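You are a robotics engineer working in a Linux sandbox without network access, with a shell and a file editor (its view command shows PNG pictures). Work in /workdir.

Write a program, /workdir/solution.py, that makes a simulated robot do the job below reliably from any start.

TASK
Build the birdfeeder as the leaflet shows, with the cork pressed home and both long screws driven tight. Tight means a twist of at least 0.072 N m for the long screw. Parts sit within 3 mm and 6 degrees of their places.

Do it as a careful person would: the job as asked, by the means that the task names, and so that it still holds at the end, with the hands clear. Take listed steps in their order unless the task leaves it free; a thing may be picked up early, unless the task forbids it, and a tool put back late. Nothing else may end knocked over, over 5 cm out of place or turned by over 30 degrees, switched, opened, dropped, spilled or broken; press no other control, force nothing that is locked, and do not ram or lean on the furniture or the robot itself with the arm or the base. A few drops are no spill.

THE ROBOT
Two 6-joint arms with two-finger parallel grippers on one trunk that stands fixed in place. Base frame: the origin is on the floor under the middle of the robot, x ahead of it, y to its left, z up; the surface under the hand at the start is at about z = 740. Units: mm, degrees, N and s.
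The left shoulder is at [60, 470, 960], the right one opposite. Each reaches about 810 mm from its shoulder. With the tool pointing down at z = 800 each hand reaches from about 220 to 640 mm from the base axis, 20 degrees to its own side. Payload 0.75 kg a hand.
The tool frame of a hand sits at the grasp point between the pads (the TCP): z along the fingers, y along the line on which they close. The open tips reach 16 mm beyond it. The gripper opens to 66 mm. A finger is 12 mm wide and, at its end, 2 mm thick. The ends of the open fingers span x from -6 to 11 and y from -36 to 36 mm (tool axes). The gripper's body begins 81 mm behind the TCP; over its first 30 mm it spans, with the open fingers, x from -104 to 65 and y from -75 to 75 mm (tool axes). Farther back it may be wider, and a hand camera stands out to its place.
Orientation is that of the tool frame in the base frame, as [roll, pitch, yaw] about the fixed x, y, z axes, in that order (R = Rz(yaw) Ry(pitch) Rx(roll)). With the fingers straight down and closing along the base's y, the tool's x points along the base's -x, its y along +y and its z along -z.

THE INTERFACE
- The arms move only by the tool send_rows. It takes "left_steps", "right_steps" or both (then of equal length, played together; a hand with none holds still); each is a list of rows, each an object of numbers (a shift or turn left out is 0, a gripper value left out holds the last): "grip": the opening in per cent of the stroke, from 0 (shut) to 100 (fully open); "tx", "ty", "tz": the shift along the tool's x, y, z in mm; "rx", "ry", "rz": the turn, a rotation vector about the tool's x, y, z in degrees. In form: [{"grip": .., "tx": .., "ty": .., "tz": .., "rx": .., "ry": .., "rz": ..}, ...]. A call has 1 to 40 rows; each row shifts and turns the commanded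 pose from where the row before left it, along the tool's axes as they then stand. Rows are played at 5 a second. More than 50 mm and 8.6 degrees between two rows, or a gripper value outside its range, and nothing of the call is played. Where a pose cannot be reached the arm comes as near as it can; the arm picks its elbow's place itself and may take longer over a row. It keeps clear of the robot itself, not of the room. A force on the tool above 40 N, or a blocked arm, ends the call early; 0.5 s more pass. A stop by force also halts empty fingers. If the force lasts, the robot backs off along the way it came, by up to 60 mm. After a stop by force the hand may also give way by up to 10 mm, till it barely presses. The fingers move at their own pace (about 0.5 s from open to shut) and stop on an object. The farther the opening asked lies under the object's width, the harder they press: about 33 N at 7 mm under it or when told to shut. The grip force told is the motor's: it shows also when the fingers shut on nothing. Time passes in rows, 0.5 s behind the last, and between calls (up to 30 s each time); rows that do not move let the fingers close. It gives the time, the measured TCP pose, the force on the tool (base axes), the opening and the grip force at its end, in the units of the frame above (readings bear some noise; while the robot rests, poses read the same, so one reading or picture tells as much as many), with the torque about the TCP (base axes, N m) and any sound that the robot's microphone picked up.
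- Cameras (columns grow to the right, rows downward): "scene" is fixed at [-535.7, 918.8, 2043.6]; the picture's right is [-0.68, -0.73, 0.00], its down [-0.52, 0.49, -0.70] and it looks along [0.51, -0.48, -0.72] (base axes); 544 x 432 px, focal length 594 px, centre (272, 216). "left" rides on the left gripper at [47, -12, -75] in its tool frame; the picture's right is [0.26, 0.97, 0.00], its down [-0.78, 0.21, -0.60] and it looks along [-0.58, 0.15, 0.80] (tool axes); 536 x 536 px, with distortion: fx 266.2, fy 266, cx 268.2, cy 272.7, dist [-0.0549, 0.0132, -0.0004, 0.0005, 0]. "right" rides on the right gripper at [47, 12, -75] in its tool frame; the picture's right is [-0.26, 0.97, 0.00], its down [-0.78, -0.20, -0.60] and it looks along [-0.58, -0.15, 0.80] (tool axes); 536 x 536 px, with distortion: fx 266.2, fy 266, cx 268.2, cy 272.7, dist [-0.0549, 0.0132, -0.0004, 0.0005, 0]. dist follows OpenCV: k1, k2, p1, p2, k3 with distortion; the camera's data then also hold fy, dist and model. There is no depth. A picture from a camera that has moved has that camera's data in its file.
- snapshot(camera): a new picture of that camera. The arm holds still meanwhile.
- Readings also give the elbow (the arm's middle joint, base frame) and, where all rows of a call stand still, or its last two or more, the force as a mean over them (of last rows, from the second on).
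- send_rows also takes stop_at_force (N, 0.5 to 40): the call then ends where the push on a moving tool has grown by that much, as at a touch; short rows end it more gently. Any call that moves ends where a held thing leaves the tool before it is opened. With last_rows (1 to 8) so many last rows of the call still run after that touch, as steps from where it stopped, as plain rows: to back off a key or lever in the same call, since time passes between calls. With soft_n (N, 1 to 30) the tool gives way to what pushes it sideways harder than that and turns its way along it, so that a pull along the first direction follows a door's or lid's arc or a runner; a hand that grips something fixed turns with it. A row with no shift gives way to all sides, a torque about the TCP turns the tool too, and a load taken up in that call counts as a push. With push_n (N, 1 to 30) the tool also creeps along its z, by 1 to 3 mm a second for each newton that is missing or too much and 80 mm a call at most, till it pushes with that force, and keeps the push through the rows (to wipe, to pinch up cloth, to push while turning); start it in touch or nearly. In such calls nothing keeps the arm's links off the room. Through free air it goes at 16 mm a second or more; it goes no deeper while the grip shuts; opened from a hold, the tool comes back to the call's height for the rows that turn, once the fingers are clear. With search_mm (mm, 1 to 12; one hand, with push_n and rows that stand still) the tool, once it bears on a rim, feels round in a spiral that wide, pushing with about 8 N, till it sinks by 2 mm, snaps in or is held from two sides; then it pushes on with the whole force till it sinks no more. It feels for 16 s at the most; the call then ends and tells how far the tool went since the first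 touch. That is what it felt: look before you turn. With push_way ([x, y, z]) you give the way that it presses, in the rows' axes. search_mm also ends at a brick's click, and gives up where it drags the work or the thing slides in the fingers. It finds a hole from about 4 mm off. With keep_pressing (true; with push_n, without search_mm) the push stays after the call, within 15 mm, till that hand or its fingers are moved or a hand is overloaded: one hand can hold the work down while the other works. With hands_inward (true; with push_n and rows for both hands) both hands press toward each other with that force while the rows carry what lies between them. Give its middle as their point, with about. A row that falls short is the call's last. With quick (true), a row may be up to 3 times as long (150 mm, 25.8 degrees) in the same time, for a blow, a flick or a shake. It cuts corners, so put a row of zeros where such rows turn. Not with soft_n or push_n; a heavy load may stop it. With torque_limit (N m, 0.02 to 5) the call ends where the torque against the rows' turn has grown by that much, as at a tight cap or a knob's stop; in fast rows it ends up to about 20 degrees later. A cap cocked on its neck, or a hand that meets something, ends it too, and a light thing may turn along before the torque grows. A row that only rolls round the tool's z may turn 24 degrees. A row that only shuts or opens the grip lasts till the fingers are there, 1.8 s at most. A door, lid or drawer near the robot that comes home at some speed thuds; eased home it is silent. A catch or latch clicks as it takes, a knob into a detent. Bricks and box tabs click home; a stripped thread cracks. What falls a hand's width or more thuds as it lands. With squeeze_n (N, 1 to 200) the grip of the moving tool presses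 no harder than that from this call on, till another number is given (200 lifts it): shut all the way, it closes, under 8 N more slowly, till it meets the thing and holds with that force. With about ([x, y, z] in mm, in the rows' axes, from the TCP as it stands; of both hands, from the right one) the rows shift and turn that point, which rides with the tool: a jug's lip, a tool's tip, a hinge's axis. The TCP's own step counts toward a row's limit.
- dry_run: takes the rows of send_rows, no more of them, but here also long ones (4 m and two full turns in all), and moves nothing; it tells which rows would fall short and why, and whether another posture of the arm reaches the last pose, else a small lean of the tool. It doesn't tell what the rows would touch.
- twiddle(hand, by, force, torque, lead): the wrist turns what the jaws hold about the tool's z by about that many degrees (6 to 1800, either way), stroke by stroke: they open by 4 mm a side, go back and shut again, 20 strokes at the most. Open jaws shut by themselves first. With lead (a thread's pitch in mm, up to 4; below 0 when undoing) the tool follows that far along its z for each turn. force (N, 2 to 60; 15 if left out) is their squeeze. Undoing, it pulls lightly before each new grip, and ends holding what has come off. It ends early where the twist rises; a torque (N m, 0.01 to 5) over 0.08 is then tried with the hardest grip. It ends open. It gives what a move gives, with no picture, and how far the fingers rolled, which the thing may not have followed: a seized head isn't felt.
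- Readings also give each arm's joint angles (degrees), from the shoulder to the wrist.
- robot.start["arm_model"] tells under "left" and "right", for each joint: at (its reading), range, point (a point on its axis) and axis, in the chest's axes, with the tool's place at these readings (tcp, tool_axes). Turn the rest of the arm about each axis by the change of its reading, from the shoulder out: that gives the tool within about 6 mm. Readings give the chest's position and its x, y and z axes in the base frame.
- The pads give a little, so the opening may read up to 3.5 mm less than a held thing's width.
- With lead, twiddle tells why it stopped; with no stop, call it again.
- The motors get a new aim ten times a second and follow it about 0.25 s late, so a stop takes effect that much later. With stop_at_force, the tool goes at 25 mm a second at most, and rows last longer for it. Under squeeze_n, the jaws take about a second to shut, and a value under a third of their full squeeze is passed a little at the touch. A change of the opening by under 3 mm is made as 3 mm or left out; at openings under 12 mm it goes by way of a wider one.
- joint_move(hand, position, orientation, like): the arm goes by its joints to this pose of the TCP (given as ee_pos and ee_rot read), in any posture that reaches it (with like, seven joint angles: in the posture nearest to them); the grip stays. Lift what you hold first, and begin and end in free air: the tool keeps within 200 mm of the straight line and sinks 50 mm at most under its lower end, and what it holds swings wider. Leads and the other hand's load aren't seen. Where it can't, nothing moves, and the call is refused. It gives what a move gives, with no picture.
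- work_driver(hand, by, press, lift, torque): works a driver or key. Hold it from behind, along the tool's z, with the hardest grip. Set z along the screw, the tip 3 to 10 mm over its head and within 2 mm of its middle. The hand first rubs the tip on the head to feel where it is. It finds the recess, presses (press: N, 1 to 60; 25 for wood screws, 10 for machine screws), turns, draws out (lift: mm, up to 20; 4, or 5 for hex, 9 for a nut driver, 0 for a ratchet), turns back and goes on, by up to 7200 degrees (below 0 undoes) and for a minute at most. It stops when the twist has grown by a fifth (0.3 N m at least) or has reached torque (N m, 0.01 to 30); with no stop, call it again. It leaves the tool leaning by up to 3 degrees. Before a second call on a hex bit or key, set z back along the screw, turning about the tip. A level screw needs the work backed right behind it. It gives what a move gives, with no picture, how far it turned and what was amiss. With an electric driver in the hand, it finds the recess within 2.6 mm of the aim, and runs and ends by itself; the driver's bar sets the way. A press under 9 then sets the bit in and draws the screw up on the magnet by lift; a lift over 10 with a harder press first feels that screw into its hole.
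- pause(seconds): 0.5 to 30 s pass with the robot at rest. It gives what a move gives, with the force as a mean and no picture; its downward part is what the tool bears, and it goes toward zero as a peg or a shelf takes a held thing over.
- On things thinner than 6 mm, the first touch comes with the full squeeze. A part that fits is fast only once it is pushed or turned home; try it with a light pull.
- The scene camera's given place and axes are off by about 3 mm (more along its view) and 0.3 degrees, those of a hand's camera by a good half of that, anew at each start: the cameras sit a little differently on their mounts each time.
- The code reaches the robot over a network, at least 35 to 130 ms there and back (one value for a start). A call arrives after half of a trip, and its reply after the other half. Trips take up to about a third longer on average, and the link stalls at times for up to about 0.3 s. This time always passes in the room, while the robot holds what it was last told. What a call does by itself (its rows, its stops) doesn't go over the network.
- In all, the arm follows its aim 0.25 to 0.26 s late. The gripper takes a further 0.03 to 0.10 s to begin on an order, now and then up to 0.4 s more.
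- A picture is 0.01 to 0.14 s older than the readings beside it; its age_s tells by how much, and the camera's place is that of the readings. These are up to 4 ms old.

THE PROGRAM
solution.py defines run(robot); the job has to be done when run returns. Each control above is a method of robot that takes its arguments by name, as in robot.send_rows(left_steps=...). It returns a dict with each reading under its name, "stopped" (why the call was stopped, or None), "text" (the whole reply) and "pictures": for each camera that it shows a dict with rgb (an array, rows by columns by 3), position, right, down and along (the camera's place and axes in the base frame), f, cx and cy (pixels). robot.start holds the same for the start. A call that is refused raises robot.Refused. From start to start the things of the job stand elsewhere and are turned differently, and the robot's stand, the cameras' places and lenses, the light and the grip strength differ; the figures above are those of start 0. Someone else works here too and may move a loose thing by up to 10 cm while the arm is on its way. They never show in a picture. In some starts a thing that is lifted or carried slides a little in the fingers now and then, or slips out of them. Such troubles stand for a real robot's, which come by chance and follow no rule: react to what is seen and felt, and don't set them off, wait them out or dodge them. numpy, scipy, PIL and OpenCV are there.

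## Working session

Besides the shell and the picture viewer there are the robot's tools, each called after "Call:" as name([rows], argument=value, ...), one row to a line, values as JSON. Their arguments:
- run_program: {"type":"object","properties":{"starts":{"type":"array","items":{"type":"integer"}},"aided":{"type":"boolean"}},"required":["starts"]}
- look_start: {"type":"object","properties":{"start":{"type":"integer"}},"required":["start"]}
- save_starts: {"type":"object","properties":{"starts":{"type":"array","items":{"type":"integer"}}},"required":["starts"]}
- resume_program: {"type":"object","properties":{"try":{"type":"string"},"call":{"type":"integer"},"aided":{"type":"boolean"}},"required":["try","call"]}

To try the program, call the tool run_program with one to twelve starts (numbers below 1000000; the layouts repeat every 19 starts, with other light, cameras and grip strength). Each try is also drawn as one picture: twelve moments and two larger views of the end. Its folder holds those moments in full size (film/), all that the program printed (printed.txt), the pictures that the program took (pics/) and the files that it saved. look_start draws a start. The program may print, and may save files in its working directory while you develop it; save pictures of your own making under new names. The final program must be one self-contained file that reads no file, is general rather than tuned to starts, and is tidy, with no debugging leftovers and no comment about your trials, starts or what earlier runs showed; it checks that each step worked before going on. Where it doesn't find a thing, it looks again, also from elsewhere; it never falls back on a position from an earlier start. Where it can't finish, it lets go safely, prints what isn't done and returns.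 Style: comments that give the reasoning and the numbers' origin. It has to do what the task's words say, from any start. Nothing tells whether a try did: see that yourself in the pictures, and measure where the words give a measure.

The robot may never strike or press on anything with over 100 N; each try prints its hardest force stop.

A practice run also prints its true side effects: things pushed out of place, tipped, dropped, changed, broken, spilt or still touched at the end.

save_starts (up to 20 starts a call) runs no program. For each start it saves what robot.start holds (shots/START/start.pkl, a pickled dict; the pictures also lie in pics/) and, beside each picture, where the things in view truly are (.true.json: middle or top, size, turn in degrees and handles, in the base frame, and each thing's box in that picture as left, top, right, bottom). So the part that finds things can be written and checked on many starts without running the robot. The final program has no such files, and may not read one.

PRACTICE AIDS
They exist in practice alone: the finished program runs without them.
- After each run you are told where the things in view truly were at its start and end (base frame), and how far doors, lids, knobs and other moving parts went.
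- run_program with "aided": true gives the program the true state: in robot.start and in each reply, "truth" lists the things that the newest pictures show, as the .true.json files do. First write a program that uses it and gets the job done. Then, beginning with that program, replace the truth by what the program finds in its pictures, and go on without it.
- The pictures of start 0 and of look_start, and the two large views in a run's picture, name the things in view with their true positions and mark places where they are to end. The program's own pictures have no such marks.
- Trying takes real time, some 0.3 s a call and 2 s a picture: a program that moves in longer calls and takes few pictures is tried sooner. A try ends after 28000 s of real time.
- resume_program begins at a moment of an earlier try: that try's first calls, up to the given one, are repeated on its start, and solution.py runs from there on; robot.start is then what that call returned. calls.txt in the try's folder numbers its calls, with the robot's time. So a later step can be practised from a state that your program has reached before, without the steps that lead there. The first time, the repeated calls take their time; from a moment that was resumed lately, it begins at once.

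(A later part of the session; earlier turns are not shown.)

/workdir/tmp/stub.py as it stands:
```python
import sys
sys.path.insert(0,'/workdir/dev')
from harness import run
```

View /workdir/tmp/a.png

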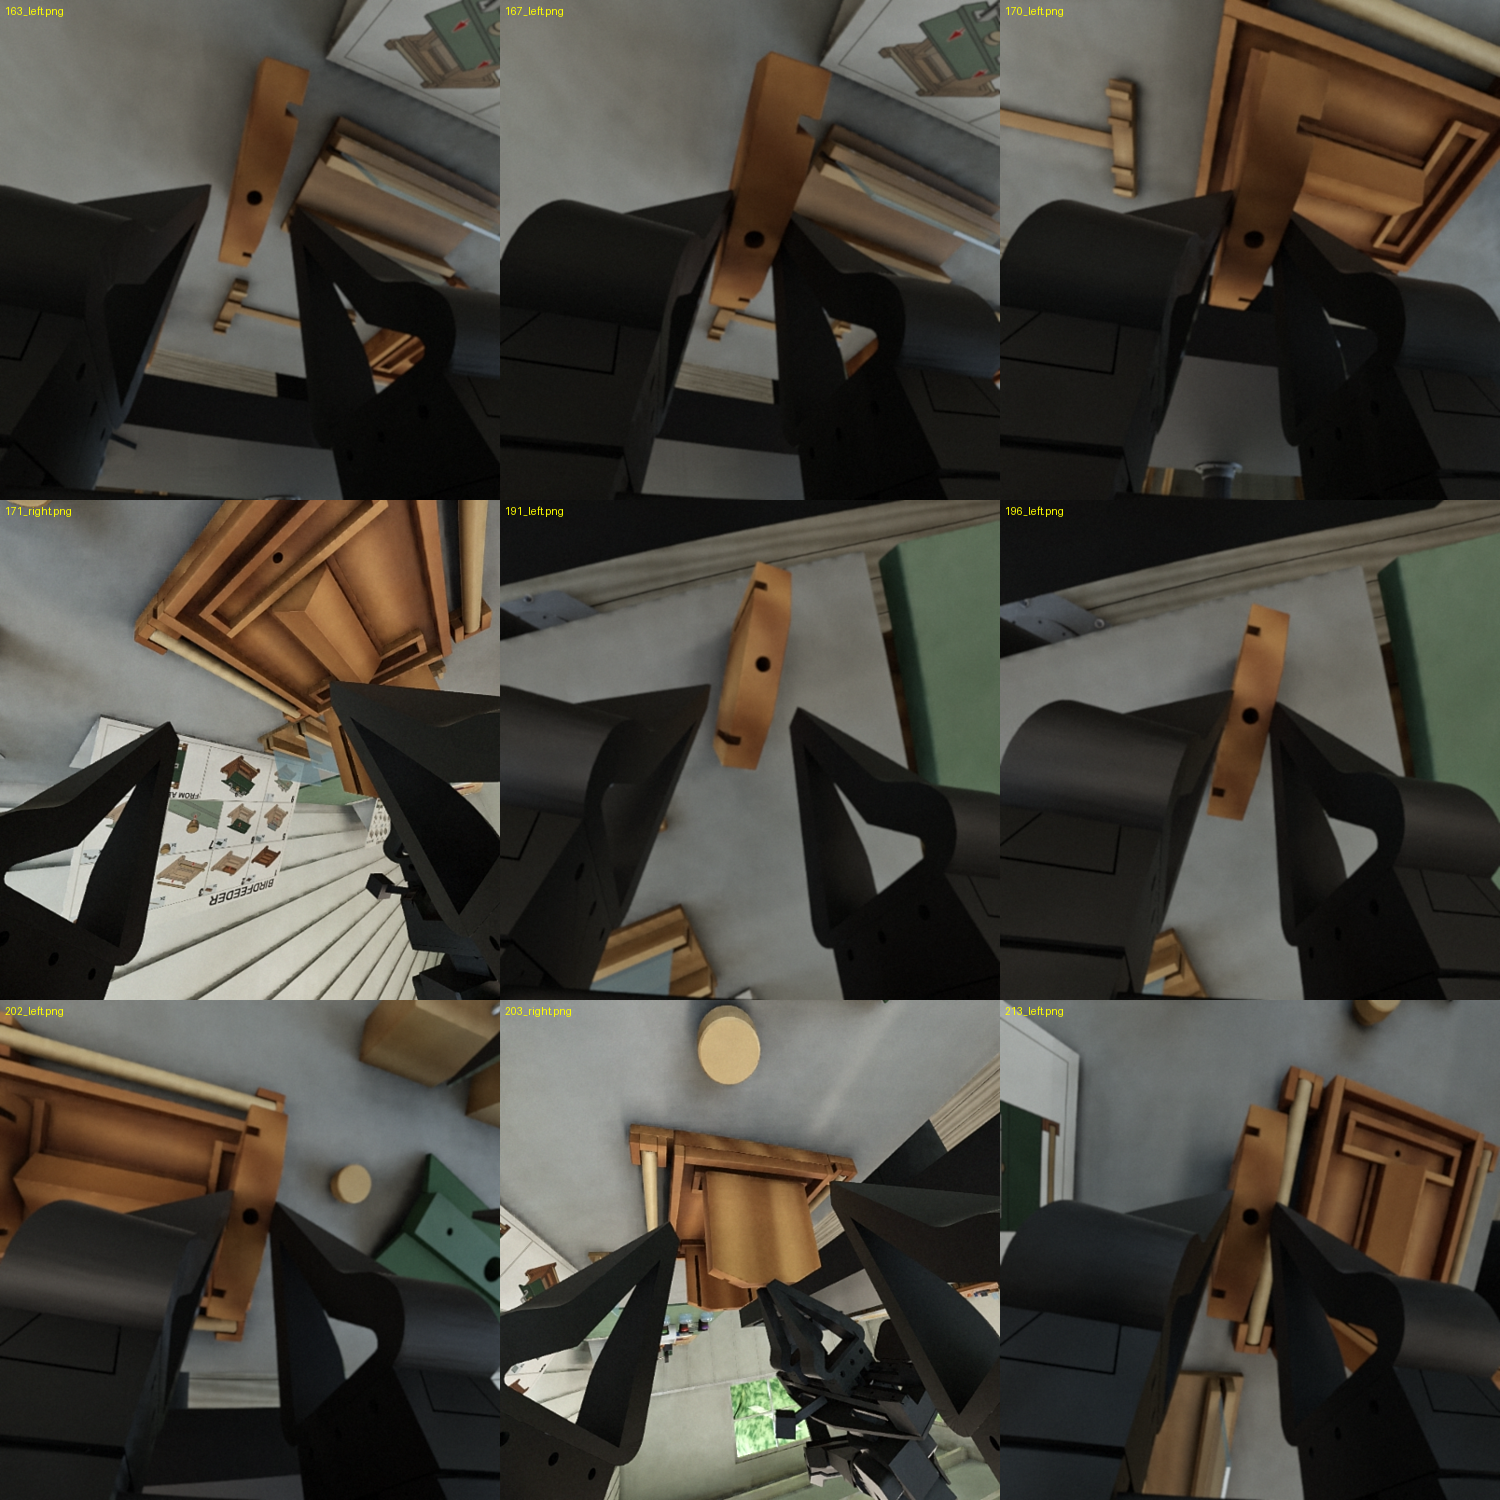

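```bash
cd /workdir && cp tmp/stub.py solution.py && cat tmp/cfg.json && cat src/c_parts.py src/f_hand.py
```

```text
{"troubles":8}


# ----------------------------------------------------------------------------
# The kit. Sizes are in mm, measured in close pictures of the parts. A thing's frame lies in the
# middle of its underside as it stands, with x along the feeder's ridge (a perch's: on its axis).
# ----------------------------------------------------------------------------
TABLE = 740.0
SIGNS = (-1, 1)
FLOOR = 16.0                     # the tray's floor
GABLE_X = 75.0                   # gables and screws stand this far from the middle
GABLE_HEIGHT = 100.0
GROOVE_Y = 36.2                  # the gables' grooves, and so the panes, stand this far from the ridge
RIDGE = FLOOR + GABLE_HEIGHT + 18.2   # the top of the roof's ridge board
SLOT = 28.2                      # the perch rack's slots lie this far from its middle
FOOT = 2.2                       # the hanger's foot
SCREW_LENGTH, SCREW_HEAD = 132.0, 4.0
THREAD = FLOOR + SCREW_LENGTH - SCREW_HEAD - RIDGE - FOOT   # a screw stands on the floor and is driven this far


def on_table(x, y, z):
    """Edges on the table are lost in their own shadow."""
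    return z < 0.5


def base_shape():
    prisms = [box(-110, 110, -75, 75, 0, FLOOR)]
    for s in SIGNS:
        prisms += [box(-110, 110, s * 67, s * 75, FLOOR, 28), box(s * 102, s * 110, -67, 67, FLOOR, 28),
                   box(s * 59.5, s * 65.5, -56.5, 56.5, FLOOR, 25), box(s * 84.5, s * 90.5, -56.5, 56.5, FLOOR, 25),
                   box(-59.5, 59.5, s * 20.8, s * 25.2, FLOOR, 21)]
        for t in SIGNS:
            prisms += [box(s * 65.5, s * 84.5, t * 50.5, t * 56.5, FLOOR, 25), box(s * 86, s * 110, t * 75, t * 107.3, 0, 10),
                       box(s * 86, s * 110, t * 80.7, t * 87.5, 10, 20), box(s * 86, s * 110, t * 100.5, t * 107.3, 10, 20),
                       box(s * 103, s * 110, t * 87.5, t * 100.5, 10, 20)]
    return Shape(prisms, [((s * GABLE_X, 0, FLOOR), EZ, 2.7, True) for s in SIGNS], skip=on_table)


def gable_shape():
    """The grooves, 4.4 wide and 6 deep, are in the +x face."""
    def outline(*ys):
        return [(ys[-1], 0), (ys[0], 0)] + [(y, min(100, 100 - 0.462 * (abs(y) - 22))) for y in ys]

    prisms = [Prism(outline(-50, -22, 22, 50), 0, -9, 3), Prism(outline(-34, -22, 22, 34), 0, 3, 9)]
    for s in SIGNS:
        prisms += [Prism(outline(s * 38.4, s * 50), 0, 3, 9), box(3, 9, s * 34, s * 38.4, 0, 22.5)]
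    return Shape(prisms, [((0, 0, 100), EZ, 3.35, True)], step=2.5)


def roof_shape():
    prisms = [box(-110, 110, -22, 22, 24.2, 42)]
    prisms += [Prism([(s * 22, 24.2), (s * 73.9, 0), (s * 74, 6.7), (s * 22, 31.1)], 0, -110, 110) for s in SIGNS]
    return Shape(prisms, [((x, 0, 42), EZ, r, True) for x, r in ((-GABLE_X, 3.7), (0, 13.5), (GABLE_X, 3.7))])


def hanger_shape():
    prisms, rings = [box(-60.4, 60.4, -11.9, 11.9, 35.6, 37.6), drum(12.5, 1, -2.4, 2.4, (49.7, 0))], []
    for s in SIGNS:
        prisms += [box(s * 60.4, s * 62.4, -11.9, 11.9, 0, 37.6), box(s * 62.4, s * 88, -11.9, 11.9, 0, FOOT)]
        rings += [((s * GABLE_X, 0, FOOT), EZ, 3.5, True), ((0, s * 2.4, 49.7), s * EY, 12.5, False),
                  ((0, s * 2.4, 49.7), s * EY, 7.9, True)]
    return Shape(prisms, rings, step=2)


def driver_shape():
    """From the bit's tip up: shaft, nose with the way bar, rounded body with a black pad on each x face."""
    c, r = 14.8, 6.2
    prisms = [Prism([(20.7, c), (c, 20.7), (-c, 20.7), (-20.7, c), (-20.7, -c), (-c, -20.7), (c, -20.7), (20.7, -c)],
                    2, 113, 219.5, False),
              drum(14, 2, 90, 113), drum(3, 2, 0, 90), box(-4.5, 4.5, -24, 24, 91, 102, False)]
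    rods, lines = [((0, 0, 96), (0, 0, 112), 14.1, 14.1), ((0, 0, 20), (0, 0, 84), 3.1, 3.1)], []
    for s, t in itertools.product(SIGNS, SIGNS):
        z = 166.2 + t * (53.8 - r)
        rods += [((s * c, t * c, 112.4 + r), (s * c, t * c, 220 - r), r, r, (s, t, 0)),
                 ((s * c, -c, z), (s * c, c, z), r, r, (s, 0, t)), ((-c, s * c, z), (c, s * c, z), r, r, (0, s, t))]
        lines += [((s * 21, t * 13.6, 126.2), (s * 21, t * 13.6, 190.5), s * EX, s * EX),
                  ((s * 21, -13.6, 158.3 + t * 32.2), (s * 21, 13.6, 158.3 + t * 32.2), s * EX, s * EX)]
    return Shape(prisms, (), rods, lines, step=2.5)


def pane_rack_shape():
    rails = [box(-84.8, 84.8, s * 30 + t * 2.4, s * 30 + t * 10, 7.6, 27.8) for s in SIGNS for t in SIGNS]
    return Shape([box(-84.8, 84.8, -49.7, 49.7, 0, 7.6)] + rails, skip=on_table)


def perch_rack_shape():
    prisms = [box(-62.3, 62.3, -5.8, 5.8, 0, 4.8)]
    for s in SIGNS:
        prisms += [box(s * 62.3, s * 78, -45, 45, 0, 9.7)]
        prisms += [box(s * 62.3, s * 78, c + t * 7.2, c + t * 11.6, 9.7, 15.7) for c in (-SLOT, SLOT) for t in SIGNS]
    return Shape(prisms, skip=on_table)


class Kind:
    """colour: its class in View.colours. least: the support below which a fit is taken for chance, some 0.7
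    of what a right one has. mass: kg, from its volume. symmetry: the turn about z that leaves it the same.
    lift: how far it must rise to come clear of a rack. entry: how deep it goes into its seat.
    rests: the poses in which it is found on the table."""

    def __init__(self, name, shape, colour, least, mass=0.0, symmetry=180, lift=25, entry=0, rests=(np.eye(4),)):
        self.name, self.shape, self.colour, self.least, self.mass = name, shape, colour, least, mass
        self.symmetry, self.lift, self.entry, self.rests = symmetry, lift, entry, rests


BASE = Kind('base', base_shape(), 'wood', 0.45, 0.35)
WEDGE = Kind('wedge', Shape([Prism([(-20, 0), (20, 0), (20, 12.7), (0, 31.8), (-20, 12.7)], 0, -59, 59)], step=2),
             'wood', 0.2, 0.05, entry=9)
PERCH = Kind('perch', Shape([drum(6, 0, -102, 102)], [((s * 102, 0, 0), s * EX, 6, False) for s in SIGNS],
                            [((-102, 0, 0), (102, 0, 0), 6, 6)], step=2),
             'pale', 0.28, 0.015, entry=10, rests=(pose((0, 0, 6)), pose((0, 0, 15.7))))
GABLE = Kind('gable', gable_shape(), 'wood', 0.3, 0.09, symmetry=360, entry=9)
PANE = Kind('pane', Shape([box(-71.4, 71.4, -1.5, 1.5, 0, 68)], step=2.5,
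                          skip=lambda x, y, z: (np.abs(x) > 68) & (np.abs(z - 34) > 31)),
            'grey', 0.22, 0.035, lift=32, entry=72)
ROOF = Kind('roof', roof_shape(), 'green', 0.4, 0.2, entry=6)
CORK = Kind('cork', Shape([drum(17, 2, 12, 23.3), drum(11.3, 2, 0, 12)],
                          [((0, 0, 23.2), EZ, 16.9, False), ((0, 0, 12.3), -EZ, 16.9, False)],
                          [((0, 0, 13), (0, 0, 22), 17, 17)], step=1.5), 'pale', 0.28, 0.005, symmetry=15, entry=12)
HANGER = Kind('hanger', hanger_shape(), 'grey', 0.25, 0.1)
SCREW = Kind('screw', Shape([drum(2, 2, 0, 128), drum(4.5, 2, 128, 132)],
                            [((0, 0, 131.8), EZ, 4.4, False), ((0, 0, 128), -EZ, 4.4, False), ((0, 0, 0.5), -EZ, 2.1, False)],
                            [((0, 0, 2), (0, 0, 127), 2.35, 2.35), ((0, 0, 128), (0, 0, 132), 4.5, 4.5)], step=2),
             'grey', 0.18, 0.013, symmetry=15, lift=68, entry=RIDGE + FOOT - FLOOR)
DRIVER = Kind('driver', driver_shape(), 'red', 0.18, 0.3, lift=78, rests=(pose((0, 0, 6)),))
PANE_RACK = Kind('pane rack', pane_rack_shape(), 'pale', 0.33)
PERCH_RACK = Kind('perch rack', perch_rack_shape(), 'pale', 0.3)
SCREW_BLOCK = Kind('screw block', Shape([box(-46, 46, -20.3, 20.3, 0, 62)], skip=on_table), 'pale', 0.3)
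DRIVER_BLOCK = Kind('driver block', Shape([box(-96, 96, -32, 32, 0, 70)],
                                          [((s * 41.5, 0, 70), EZ, 4, True) for s in SIGNS], skip=on_table), 'pale', 0.3)
HAND_DRIVER = Kind('hand driver', Shape([drum(18, 2, 90, 197), drum(3, 2, 70, 90)]), 'pale', 1.0)
LEAFLET = Kind('leaflet', Shape([Prism([(-96, 0), (96, 0), (57, 265)], 0, -210, 210, False)], step=6,
                                lines=[((s * 211, -93, 5), (s * 211, 55, 261), (0, -0.87, 0.5), s * EX) for s in SIGNS]
                                + [((-211, -93.5, 4.5), (211, -93.5, 4.5), (0, -0.87, 0.5), (0, -0.87, 0.5))]),
               'grey', 0.3, symmetry=360)

# Where the leaflet puts each part, in the base's frame.
SEATS = {
    WEDGE: [flat(0, 0, FLOOR)],
    PERCH: [flat(0, s * 94, 16) for s in SIGNS],
    GABLE: [flat(-GABLE_X, 0, FLOOR), flat(GABLE_X, 0, FLOOR, 180)],
    PANE: [flat(0, GROOVE_Y, FLOOR + 22.5), flat(0, -GROOVE_Y, FLOOR + 22.5, 180)],
    ROOF: [flat(0, 0, RIDGE - 42)],
    CORK: [flat(0, 0, RIDGE - 12)],
    HANGER: [flat(0, 0, RIDGE)],
    SCREW: [flat(s * GABLE_X, 0, FLOOR) for s in SIGNS],
}


# ----------------------------------------------------------------------------
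# Driving an arm.
# ----------------------------------------------------------------------------
class Trouble(Exception):
    """A step did not work out; it may be tried again."""


DOWN = np.diag([-1.0, 1, -1])
FAST, STEADY, SLOW = 34.0, 12.0, 3.0  # mm a row


def facing(yaw, pitch=0.0, roll=0.0):
    """Tool axes: fingers down, camera looking along the yaw; the pitch swings the fingers that way."""
    return turn(EZ, yaw) @ turn(EY, -pitch) @ turn(EX, roll) @ DOWN


def size_of(step):
    """A step's length in mm, where the 8.6 degrees allowed to a row count as its 50 mm."""
    twist = to_twist(step)
    return max(np.linalg.norm(twist[:3]), np.linalg.norm(twist[3:]) / DEG * 50 / 8.6)


def shifts(steps):
    """Rows that shift the tool along its own axes."""
    return [dict(zip(('tx', 'ty', 'tz'), step.tolist())) for step in steps]


class Hand(Arm):
    """Each joint is a spring with friction. It trails its aim by a sag, in proportion to gravity's
    torque, and by a band in the direction of travel. Both are added to the aims beforehand; the
    figures are from slow moves to and fro. A millimetre of scatter on each axis remains. A third of it
    belongs to the posture: that share of each free move's error goes into the trim."""
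    SAG = np.array([0, 0.16, 0.17, 0.8, 0.31, 0])           # degrees per N m
    BAND = np.array([0.28, 0.12, 0.43, 0.12, 0.11, 0.32])   # degrees; the shoulder's grows with its load

    def __init__(self, bench, name):
        super().__init__(bench.belief, name, bench.robot.start)
        self.bench, self.grasp, self.squeeze = bench, None, 0.0
        self.aim, self.trim = None, np.zeros(3)              # the commanded pose, while it is known
        self.played = 0                                      # rows since it was last told outright
        self.shyness = 4.5                                   # mm; the robot keeps its aim at least so far off the stand

    def lag(self, q, way):
        T, points, axes = self.links(q)
        weights = [((points[1] + points[2]) / 2, 0.8, 2), ((points[2] + points[3]) / 2, 0.6, 3), (apply(T, (0, 0, -120)), 0.9, 6)]
        if self.held:
            weights.append((apply(T @ self.held.T, self.held.shape.middle), self.held.kind.mass, 6))
        torque = np.zeros(6)
        for at, mass, joints in weights:
            arm = at - points[:joints]
            torque[:joints] += 9.81e-3 * mass * (axes[:joints, 1] * arm[:, 0] - axes[:joints, 0] * arm[:, 1])
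        return (self.BAND + np.r_[0, 0.09 * abs(torque[1]), np.zeros(4)]) * way - self.SAG * torque

    def aim_for(self, q, way=0):
        return shifted(self.links(q + self.lag(q, way))[0], self.trim)

    def play_of(self, deviations):
        """The covariance of the held thing's pose, if it shifts and turns between the pads by these deviations."""
        return scatter_about(inv(self.held.T) @ pose(self.grasp.contact), deviations)

    def grip_of(self, width):
        return float(np.clip(width / OPENING * 100, 0, 100))

    def send(self, rows, **options):
        """Where the robot stops, cuts a row short or presses by itself, its commanded pose is no longer known."""
        aim, self.aim, self.played = self.aim, None, self.played + len(rows)
        reply = self.bench.call('send_rows', **{self.name + '_steps': rows}, **options)
        if not (options or reply['stopped'] or 'out of reach' in reply['text']):
            self.aim = aim
        return reply

    def resume(self):
        """Makes the commanded pose known: rows only tell changes, a joint move tells the pose itself."""
        aim = self.aim_for(self.q)
        try:
            self.bench.call('joint_move', hand=self.name, position=aim[:3, 3].tolist(), like=np.insert(self.q, 2, 0).tolist(),
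                            orientation=Rotation.from_matrix(aim[:3, :3]).as_euler('xyz', degrees=True).tolist())
            self.aim, self.played = aim, 0
        except Trouble:
            note('resume refused')  # DEV
            self.aim, self.played = aim if self.aim is None else self.aim, math.inf

    def play(self, aims, width=None):
        """Sends the commanded poses as rows. A stop, by force or because a held thing is lost, is trouble."""
        if self.aim is None:
            self.resume()
        rows = []
        for aim in aims:
            for left in range(math.ceil(size_of(inv(self.aim) @ aim) / 48 + 1e-9), 0, -1):
                twist = to_twist(inv(self.aim) @ aim) / left
                rows.append(dict(zip(('tx', 'ty', 'tz', 'rx', 'ry', 'rz'), np.r_[twist[:3], twist[3:] / DEG].tolist())))
                self.aim = self.aim @ from_twist(twist)
        if width is not None:
            rows[0]['grip'] = self.grip_of(width)
        for first in range(0, len(rows), 40):
            reply = self.send(rows[first:first + 40])
            if reply['stopped']:
                raise Trouble(f"the {self.name} arm was stopped: {reply['stopped']}")

    def run(self, rows, width=None, touch=False):
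        """Plays joint angles, a row each. The last row takes the band away again, or the joints would creep on.
        Over hundreds of rows the robot's sum of them drifts from ours, so in free air it is set right now and then."""
        if self.played > 150 and not touch:
            self.resume()
        self.trim = self.trim * math.exp(-np.linalg.norm(rows[-1] - self.q) / 30)
        way, aims = np.zeros(6), []
        for before, q in zip([self.q, *rows], rows):
            way = np.clip(way + (q - before) / 0.08, -1, 1)
            aims.append(self.aim_for(q, way))
        self.play(aims + [aims[-1]] * 2 + [self.aim_for(rows[-1])], width)
        if not touch:
            self.trim = self.trim + np.clip((self.links(rows[-1])[0] - self.links(self.q)[0])[:3, 3], -3, 3) / 3

    def follow(self, path, speed, width=None, touch=False):
        """Runs along joint waypoints, easing in and out."""
        path = np.vstack([self.q, path])
        poses = [self.links(q)[0] for q in path]
        steps = [max(size_of(inv(a) @ b), 5 * np.abs(dq).max()) for a, b, dq in zip(poses, poses[1:], np.diff(path, axis=0))]
        length = np.r_[0, np.cumsum(steps)]
        t = np.linspace(0, 1, 3 + math.ceil(1.5 * length[-1] / speed))[1:]
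        self.run(np.stack([np.interp(length[-1] * t * t * (3 - 2 * t), length, joint) for joint in path.T], 1), width, touch)

    def trace(self, poses):
        """Goes slowly from pose to pose, with a row's rest at each so that no corner is cut."""
        rows = [self.q]
        for start, goal in zip([self.pose(), *poses], poses):
            count = 2 if np.linalg.norm((goal - start)[:2, 3]) < 3 else 3
            twist = to_twist(inv(start) @ goal)
            rows += [self.joints_for(start @ from_twist(twist * min(k / count, 1)), 1.0) for k in range(1, count + 2)]
        if any(q is None for q in rows):
            raise Trouble(f'the {self.name} arm cannot reach')
        self.run(rows[1:], touch=True)

    def straight(self, start, goal, margin=1.0):
        """Joint waypoints along a straight line of the true tool, or None."""
        twist = to_twist(inv(start) @ goal)
        count = 1 + int(size_of(from_twist(twist)) / 12)
        path = [self.joints_for(start @ from_twist(twist * (k + 1) / count), margin) for k in range(count)]
        return None if any(q is None for q in path) else path

    def standoff(self, T, by):
        """The pose drawn back along the fingers and, where that is out of reach, toward the camera's side."""
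        poses = (T @ pose((aside, 0, -by)) for aside in (0, 10, 20, 40, 70) if aside < by)
        return next((back for back in poses if self.joints_for(back) is not None), None)

    def go(self, goal, speed=STEADY, width=None, touch=False):
        path = None if goal is None else self.straight(self.pose(), goal)
        if path is None:
            raise Trouble(f'the {self.name} arm cannot reach')
        self.follow(path, speed, width, touch)

    def firm_way(self, point=TIP):
        """The way to aim so that the springy joints press the point straight down; both in the tool's axes."""
        T, points, axes = self.links(self.q)
        moves = np.cross(axes, apply(T, point) - points)
        return T[:3, :3].T @ unit(-(self.SAG * moves[:, 2]) @ moves)

    def withdraw(self, by):
        """A shift in the tool's axes, after a call that has moved the commanded pose by itself."""
        self.aim = None
        self.send(shifts([by / 3] * 3))

    def retreat(self, goal, speed=STEADY):
        """A shift away from the work. Where it is out of reach, the robot goes as far as it can."""
        path = self.straight(self.pose(), goal)
        if path is None:
            self.withdraw((inv(self.pose()) @ goal)[:3, 3])
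        else:
            self.follow(path, speed, touch=True)

    def back_off(self, *distances):
        """Draws the fingers back by the first of the distances that is within reach."""
        backs = [self.standoff(self.pose(), by) for by in distances] + [self.pose() @ pose(-distances[-1] * EZ)]
        self.retreat(next(back for back in backs if back is not None))

    def open_to(self, width):
        self.send([{'grip': self.grip_of(width)}])
```

```bash
cd /workdir && cat src/e_view.py && cat dev/harness.py
```

```text
# ----------------------------------------------------------------------------
# Pictures: a thing's pose is measured by laying its shape's edges on the picture's edges.
# ----------------------------------------------------------------------------
def given_pose(picture):
    axes = np.c_[picture['right'], picture['down'], picture['along']]
    return pose(picture['position'], Rotation.from_matrix(axes).as_matrix())


class Lens:
    def __init__(self, picture):
        self.size = np.asarray(picture['rgb']).shape[1::-1]
        self.focal = np.array([picture['f'], picture.get('fy', picture['f'])], float)
        self.centre = np.array([picture['cx'], picture['cy']], float)
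        self.dist = np.array(picture.get('dist', np.zeros(5)), float)

    def project(self, points):
        z = np.maximum(points[:, 2], 1.0)
        x, y = np.clip(points[:, 0] / z, -2, 2), np.clip(points[:, 1] / z, -2, 2)
        k1, k2, p1, p2, k3 = self.dist
        r2 = x * x + y * y
        gain = 1 + r2 * (k1 + r2 * (k2 + r2 * k3))
        return np.stack([x * gain + 2 * p1 * x * y + p2 * (r2 + 2 * x * x),
                         y * gain + 2 * p2 * x * y + p1 * (r2 + 2 * y * y)], 1) * self.focal + self.centre

    def rays(self, pixels):
        matrix = np.array([[self.focal[0], 0, self.centre[0]], [0, self.focal[1], self.centre[1]], [0, 0, 1]])
        return np.c_[cv2.undistortPoints(np.asarray(pixels, float)[:, None], matrix, self.dist)[:, 0], np.ones(len(pixels))]


class Edges:
    """Samples of a shape's edges as a camera sees them from the pose T."""

    def __init__(self, lens, rows, T, step):
        self.rows = rows
        points = apply(T, rows[:, :3])
        self.pixel = lens.project(points)
        flow = np.stack([lens.project(points + 0.01 * T[:3, k]) - self.pixel for k in range(3)], 1) * 100
        along = np.einsum('nk,nkp->np', rows[:, 3:6], flow)
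        self.normal = unit(along) @ np.array([[0., 1], [-1, 0]])
        across = np.einsum('nkp,np->nk', flow, self.normal)
        # Pixels across the edge for each unit of a twist in the shape's axes.
        self.J = np.c_[across, np.cross(rows[:, :3], across)]
        # Samples closer than 4 pixels share their noise.
        self.share = np.minimum(np.linalg.norm(along, axis=1) * step / 4, 1.5)
        self.zoom = np.linalg.norm(across, axis=1)

    def weights(self, trust):
        """A sample scatters by 0.6 pixels; a whole line is off by 0.15 pixels and 0.08 mm besides, and a
        round thing's outline, which its shading blurs, by twice that."""
        weight = trust * self.share / 0.6 ** 2
        line = np.unique(self.rows[:, 12], return_inverse=True)[1]
        bias = np.hypot(0.15, 0.08 * self.zoom) * (1 + (self.rows[:, 12] < 0))
        return weight / (1 + np.bincount(line, weight)[line] * bias ** 2)


class Viewpoint:
    """A hand's camera at the joint angles q, with the picture's area that its own fingers cover."""

    def __init__(self, arm, q, width):
        self.arm, self.lens, self.q = arm, arm.lens, q
        self.blocked = np.ones(self.lens.size[::-1], np.uint8)
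        self.blocked[4:-4, 4:-4] = 0
        for points in arm.fingers(width):
            # Grown by 1.2 mm for the camera's uncertain place on the hand.
            grown = np.vstack([points + s * 1.2 * axis for s in SIGNS for axis in (EX, EY, EZ)])
            self.cover(self.blocked, apply(inv(arm.camera_on_hand()), grown))

    def cover(self, mask, points):
        """Marks the outline of a convex body, given by points in the camera's frame, with a rim of 2 pixels."""
        outline = cv2.convexHull((points[:, :2] / np.maximum(points[:, 2:], 3)).astype(np.float32))[:, 0]
        outline = np.linspace(outline, np.roll(outline, -1, 0), 5, endpoint=False, axis=1).reshape(-1, 2)
        outline = np.rint(self.lens.project(np.c_[outline, np.ones(len(outline))] * 10)).astype(np.int32)
        cv2.fillPoly(mask, [outline], 1)
        cv2.polylines(mask, [outline], True, 1, 5)

    def pose(self):
        return self.arm.pose(self.q) @ self.arm.camera_on_hand()

    def locate(self):
        T, J = self.arm.locate(self.q)
        T = T @ self.arm.camera_on_hand()
        J[:, self.arm.block.start + 18:self.arm.block.start + 24] += adjoint(T)
        return T, J

    def shows(self, points):
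        """Which points, in the camera's frame, fall on the free part of the picture."""
        u, v = np.clip(np.rint(self.lens.project(points)).astype(int), 0, np.array(self.lens.size) - 1).T
        return (points[:, 2] > 10) & (self.blocked[v, u] == 0)

    def visible(self, shape, T, screens=(), stride=1):
        """The edge samples in sight; screens are other shapes with their poses in the camera's frame."""
        eye = inv(T)[:3, 3]
        rows = shape.edges(eye)[::stride]
        rows = rows[self.shows(apply(T, rows[:, :3]))]
        lifted = rows[:, :3] + 0.4 * unit(eye - rows[:, :3]) + 0.2 * (rows[:, 6:9] + rows[:, 9:12])
        for other, To, margin in [(shape, T, -0.15)] + [(other, To, 0.3) for other, To in screens]:
            if len(rows):
                back = inv(To)
                keep = ~other.hides(back[:3, 3], apply(back @ T, lifted), margin)
                rows, lifted = rows[keep], lifted[keep]
        return rows


class Match:
    """A fitted pose in the camera's frame. weight and pull: the normal equations of the edges alone.
    support: the share of the expected edges that the picture shows there. length: those, in pixels."""

    def __init__(self, T, weight, pull, support, length):
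        self.T, self.weight, self.pull, self.support, self.length = T, weight, pull, support, length


class View(Viewpoint):
    def __init__(self, arm, picture, q, width):
        super().__init__(arm, q, width)
        self.image = cv2.GaussianBlur(np.asarray(picture['rgb'], np.float32), (0, 0), 0.6)
        # Most of a picture is plain, so its median slope is the camera's grain.
        slope = np.linalg.norm(self.image[::4, 2::4] - self.image[::4, :-2:4][:, :self.image[:, 2::4].shape[1]], axis=2) / 2
        self.grain = float(np.median(slope[self.blocked[::4, 2::4] == 0]))

    def colours(self):
        """How well each pixel fits each colour class, from 0 to 255. The log ratios of red to green and of
        green to blue do not depend on the light; the grey of table and wall gives the camera's cast."""
        log = np.log(self.image + 6)
        u, v = log[..., 0] - log[..., 1], log[..., 1] - log[..., 2]
        grey = (np.abs(u - 0.04) < 0.15) & (np.abs(v - 0.09) < 0.15) & (self.image[..., 1] > 50) & (self.blocked == 0)
        u, v = (u - np.median(u[grey]), v - np.median(v[grey])) if grey.sum() > 2000 else (u - 0.04, v - 0.09)

        def ramp(value, none, full):
            return np.clip((value - none) / (full - none), 0, 1)

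        fits = {'wood': ramp(u, 0.22, 0.34) * ramp(v - u, -0.3, -0.1) * ramp(v - u, 0.35, 0.22),
                'pale': ramp(v, 0.08, 0.2) * ramp(u, 0, 0.08) * ramp(u, 0.4, 0.3) * ramp(v - u, 0.4, 0.25),
                'green': ramp(u, -0.06, -0.16) * ramp(v, 0, 0.1), 'red': ramp(u - v, 0.3, 0.6),
                'grey': ramp(np.hypot(u, v), 0.26, 0.12)}
        return {name: np.uint8(255 * fit) for name, fit in fits.items()}

    def edgels(self):
        """The picture's edge pixels: the row and column of each, its ray, that of the next along its edge, and its clearness."""
        gx, gy = (cv2.Sobel(self.image, cv2.CV_32F, dx, 1 - dx, scale=1 / 8) for dx in (1, 0))
        xx, xy, yy = (gx * gx).sum(2), (gx * gy).sum(2), (gy * gy).sum(2)
        slope, across = np.sqrt(xx + yy), np.arctan2(2 * xy, xx - yy) / 2
        v, u = np.nonzero((slope > 1.5 + 1.5 * self.grain) & (self.blocked == 0))
        cos, sin, here = np.cos(across[v, u]), np.sin(across[v, u]), slope[v, u]
        du, dv = np.rint(cos).astype(int), np.rint(sin).astype(int)
        crest = (here > slope[v - dv, u - du]) & (here >= slope[v + dv, u + du])
        strength = here[crest] - 1 - 1.2 * self.grain
        return ((v[crest], u[crest]), self.lens.rays(np.c_[u, v][crest]), self.lens.rays(np.c_[u - sin, v + cos][crest]),
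                strength / (strength + 6))

    def slopes(self, edges, reach):
        """The colour's slope across each sample, from -reach to reach pixels in half pixels."""
        steps = np.arange(-reach - 0.5, reach + 0.6, 0.5)
        along = edges.normal @ np.array([[0., 1], [-1, 0]])
        profile = 0
        for side in (-1.2, 0, 1.2):
            at = ((edges.pixel + side * along)[:, None] + steps[:, None] * edges.normal[:, None]).astype(np.float32)
            profile = profile + cv2.remap(self.image, at, None, cv2.INTER_CUBIC, borderMode=cv2.BORDER_REPLICATE) / 3
        return np.linalg.norm(profile[:, 2:] - profile[:, :-2], axis=2)

    def peaks(self, edges, reach):
        """The places of the slope's peaks across each sample, and how clearly each is an edge (0 to 1)."""
        slope = self.slopes(edges, reach + 0.5)
        before, here, after = slope[:, :-2], slope[:, 1:-1], slope[:, 2:]
        strength = np.where((here > before) & (here >= after), np.maximum(here - 1 - 1.2 * self.grain, 0), 0)
        offset = 0.25 * (before - after) / np.minimum(before - 2 * here + after, -1e-6)
        return np.arange(-reach, reach + 0.1, 0.5) + np.clip(offset, -0.25, 0.25), strength / (strength + 6)

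    def nearest(self, edges, tolerance):
        offset, clear = self.peaks(edges, int(2 * tolerance + 1))
        trust = clear / (1 + (offset / tolerance) ** 2) ** 2
        best = np.arange(len(trust)), trust.argmax(1)
        return offset[best], trust[best]

    def evidence(self, kind, T, rows, stride=1):
        """In pixels of edge: samples that show count for the pose, those that do not against it."""
        if not len(rows):
            return 0.0
        edges = Edges(self.lens, rows, T, stride * kind.shape.step)
        return 4 * (self.nearest(edges, 1.5)[1] - 0.7 * kind.least * self.arm.clarity) @ edges.share

    def refine(self, shape, T, rows, expected, prior, tolerances):
        """Gauss-Newton steps; the prior holds what the edges leave free."""
        for tolerance in tolerances:
            edges = Edges(self.lens, rows, T, shape.step)
            offset, trust = self.nearest(edges, tolerance)
            weight = edges.weights(trust) * min(1, 0.8 / tolerance) ** 2
            H, pull = edges.J.T @ (weight[:, None] * edges.J), edges.J.T @ (weight * offset)
            step = np.linalg.solve(H + prior, pull - prior @ to_twist(inv(expected) @ T))
            T = T @ from_twist(step)
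        shown = trust @ edges.share
        return Match(T, H, pull - H @ step, shown / max(edges.share.sum(), 1e-6) / self.arm.clarity, 4 * shown)

    def match(self, shape, expected, doubt, screens=(), guess=None, search=8.0):
        """The best fit near the expected pose, whose covariance is doubt. Parallel edges make many wrong
        fits, so poses are drawn at random around the best so far, up to some `search` pixels, till that
        brings nothing better: once where the doubt spans two pixels, four times where it spans eight."""
        T = expected if guess is None else guess
        prior = np.linalg.inv(doubt + np.diag(spread(0.05, 0.02) ** 2))
        random = np.random.default_rng(0)
        best, idle, patience = -np.inf, 0, 1
        while idle < patience:
            rows = self.visible(shape, T, screens)
            if len(rows) < 8:
                return None
            few = rows[::1 + len(rows) // 250]
            edges = Edges(self.lens, few, T, shape.step * len(rows) / len(few))
            moves = edges.J.T @ edges.J / len(few)
            scatter = np.linalg.inv(prior / 4 + moves / search ** 2)
            wide = math.sqrt(np.trace(moves @ scatter))
            starts = [T] + (self.draw(edges, T, scatter, moves, wide, random) if wide > 1.5 else [])
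            fits = [self.refine(shape, start, few, expected, prior, (2, 1.3, 0.8)) for start in starts]
            errors = [to_twist(inv(expected) @ fit.T) for fit in fits]
            # One standard deviation against the prior counts as much as a pixel and a half of edge.
            merit = [fit.length * len(rows) / len(few) - 1.5 * e @ prior @ e for fit, e in zip(fits, errors)]
            idle = 0 if max(merit) > best + 0.03 * abs(max(merit)) + 1 else idle + 1
            best, T, patience = max(best, *merit), fits[int(np.argmax(merit))].T, min(int(wide / 4), 4)
        rows = self.visible(shape, T, screens)
        return self.refine(shape, T, rows, expected, prior, (1, 0.7, 0.7)) if len(rows) >= 8 else None

    def draw(self, edges, T, scatter, moves, wide, random):
        """Up to four distinct poses that lay the samples on edges, each draw narrower than the one before."""
        reach = int(2 * wide + 3)
        clear = self.peaks(edges, reach)[1].astype(np.float32)
        twists = random.standard_normal((2000, 6)) @ np.linalg.cholesky(scatter).T * random.uniform(0.2, 1, (2000, 1))
        for blur, count in ((max(wide / 8, 1), 16), (max(wide / 16, 0.8), 10), (0.7, 4)):
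            table = cv2.GaussianBlur(cv2.dilate(clear, np.ones((1, 1 + 2 * int(2 * blur)))), (0, 1), 2 * blur)
            place = np.clip(np.rint(2 * (twists @ edges.J.T + reach)).astype(int), 0, table.shape[1] - 1)
            twists, best = twists[np.argsort(-(table[np.arange(len(table)), place] @ edges.share))], []
            while len(best) < count and len(twists):
                best.append(twists[0])
                twists = twists[(((twists - best[-1]) @ moves) * (twists - best[-1])).sum(1) > (1.5 * blur) ** 2]
            narrow = np.linalg.cholesky(np.linalg.inv(np.linalg.inv(scatter) + moves / blur ** 2))
            twists = np.repeat(best, 100, 0) + random.standard_normal((100 * len(best), 6)) @ narrow.T * 0.7
        return [T @ from_twist(twist) for twist in best]
"dev only: runs the job with logging and checkpoints; tmp/resume.txt names a checkpoint to go on from"
import sys, os, pickle, time, traceback, json
sys.path.insert(0,'/workdir/dev')
import sol, wrap as W
import numpy as np
def consts():
    C={}
    for n,v in vars(sol).items():
        if isinstance(v,sol.Kind): C[n]=v; C[n+'.shape']=v.shape
    return C
class Pk(pickle.Pickler):
    def __init__(s,f,robot): super().__init__(f); s.ids={id(v):n for n,v in consts().items()}; s.ids[id(robot)]='robot'
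    def persistent_id(s,o): return s.ids.get(id(o))
class Un(pickle.Unpickler):
    def __init__(s,f,robot): super().__init__(f); s.C=dict(consts(),robot=robot)
    def persistent_load(s,n): return s.C[n]
def save(job,what):
    r=job.bench.robot; sol.note('=====',what); views=job.survey.views; job.survey.views=[]
    shapes=[h.shapes for h in job.bench.hands]
    for h in job.bench.hands: h.shapes={}
    with open(f'ck{r.n}.pk','wb') as f: Pk(f,r).dump(job)
    for h,s in zip(job.bench.hands,shapes): h.shapes=s
    job.survey.views=views
    stop=cfg().get('stop'); ctypes.CDLL('libc.so.6').malloc_trim(0)
    if open('notes.txt').read().count('TROUBLE')>=cfg().get('troubles',99): raise Stop
    if stop and stop in what: raise Stop
class Stop(BaseException): pass
def cfg():
    try: return json.load(open('/workdir/tmp/cfg.json'))
    except Exception: return {}
def restore(path,robot):
    with open(path,'rb') as f: job=Un(f,robot).load()
    for h in job.bench.hands: h.__dict__.setdefault('played',0); h.__dict__.setdefault('clarity',1.0); h.__dict__.setdefault('shyness',4.5)
    job.survey.__dict__.setdefault('misses',[])
    for t in job.bench.things: t.__dict__.setdefault('least',min(t.kind.least,0.32))
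    return job
import fcntl, ctypes
_find=sol.Survey.find
def find(s,*a,**k):
    with open('/workdir/tmp/lock%d'%(os.getpid()%2),'w') as f:
        try: return _find(s,*a,**k)
        finally: ctypes.CDLL('libc.so.6').malloc_trim(0)
sol.Survey.find=find
def run(robot,main=None):
    robot=W.Log(robot); sol.CLOCK[0]=robot; sol.NOTEF[0]=open('notes.txt','w'); sol.CHECK[0]=save; sol.FITF[0]=open('fits.pk','wb'); t0=time.time(); c0=time.process_time()
    ck=cfg().get('resume')
    if ck and robot.start['t']>0:
        def when(c):
            n=c.split('ck')[-1][:-3]
            return next(float(l.split()[1]) for l in open('/workdir/runs/'+c.split('/')[0]+'/notes.txt') if l.split()[0]==n)
        ck=min(ck,key=lambda c:abs(when(c)-robot.start['t'])) if isinstance(ck,list) else ck; print('resumed',ck)
        job=restore('/workdir/runs/'+ck,robot); robot.n=int(ck.split('ck')[-1][:-3])
        if 'stage' in cfg(): job.stage=cfg()['stage']
        exec(cfg().get('patch',''),vars(sol),{'job':job})
    else: job=sol.Job(robot)
    try: (main or (lambda j: j.run() if hasattr(j,'run') else j.build()))(job)
    except Stop: print('stopped by cfg')
    except Exception: print(traceback.format_exc()[-900:])
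    print('calls',robot.n,'sim %.0f real %.0f cpu %.0f'%(robot.last['t'],time.time()-t0,time.process_time()-c0),'MB',__import__('resource').getrusage(0).ru_maxrss//1024)
```

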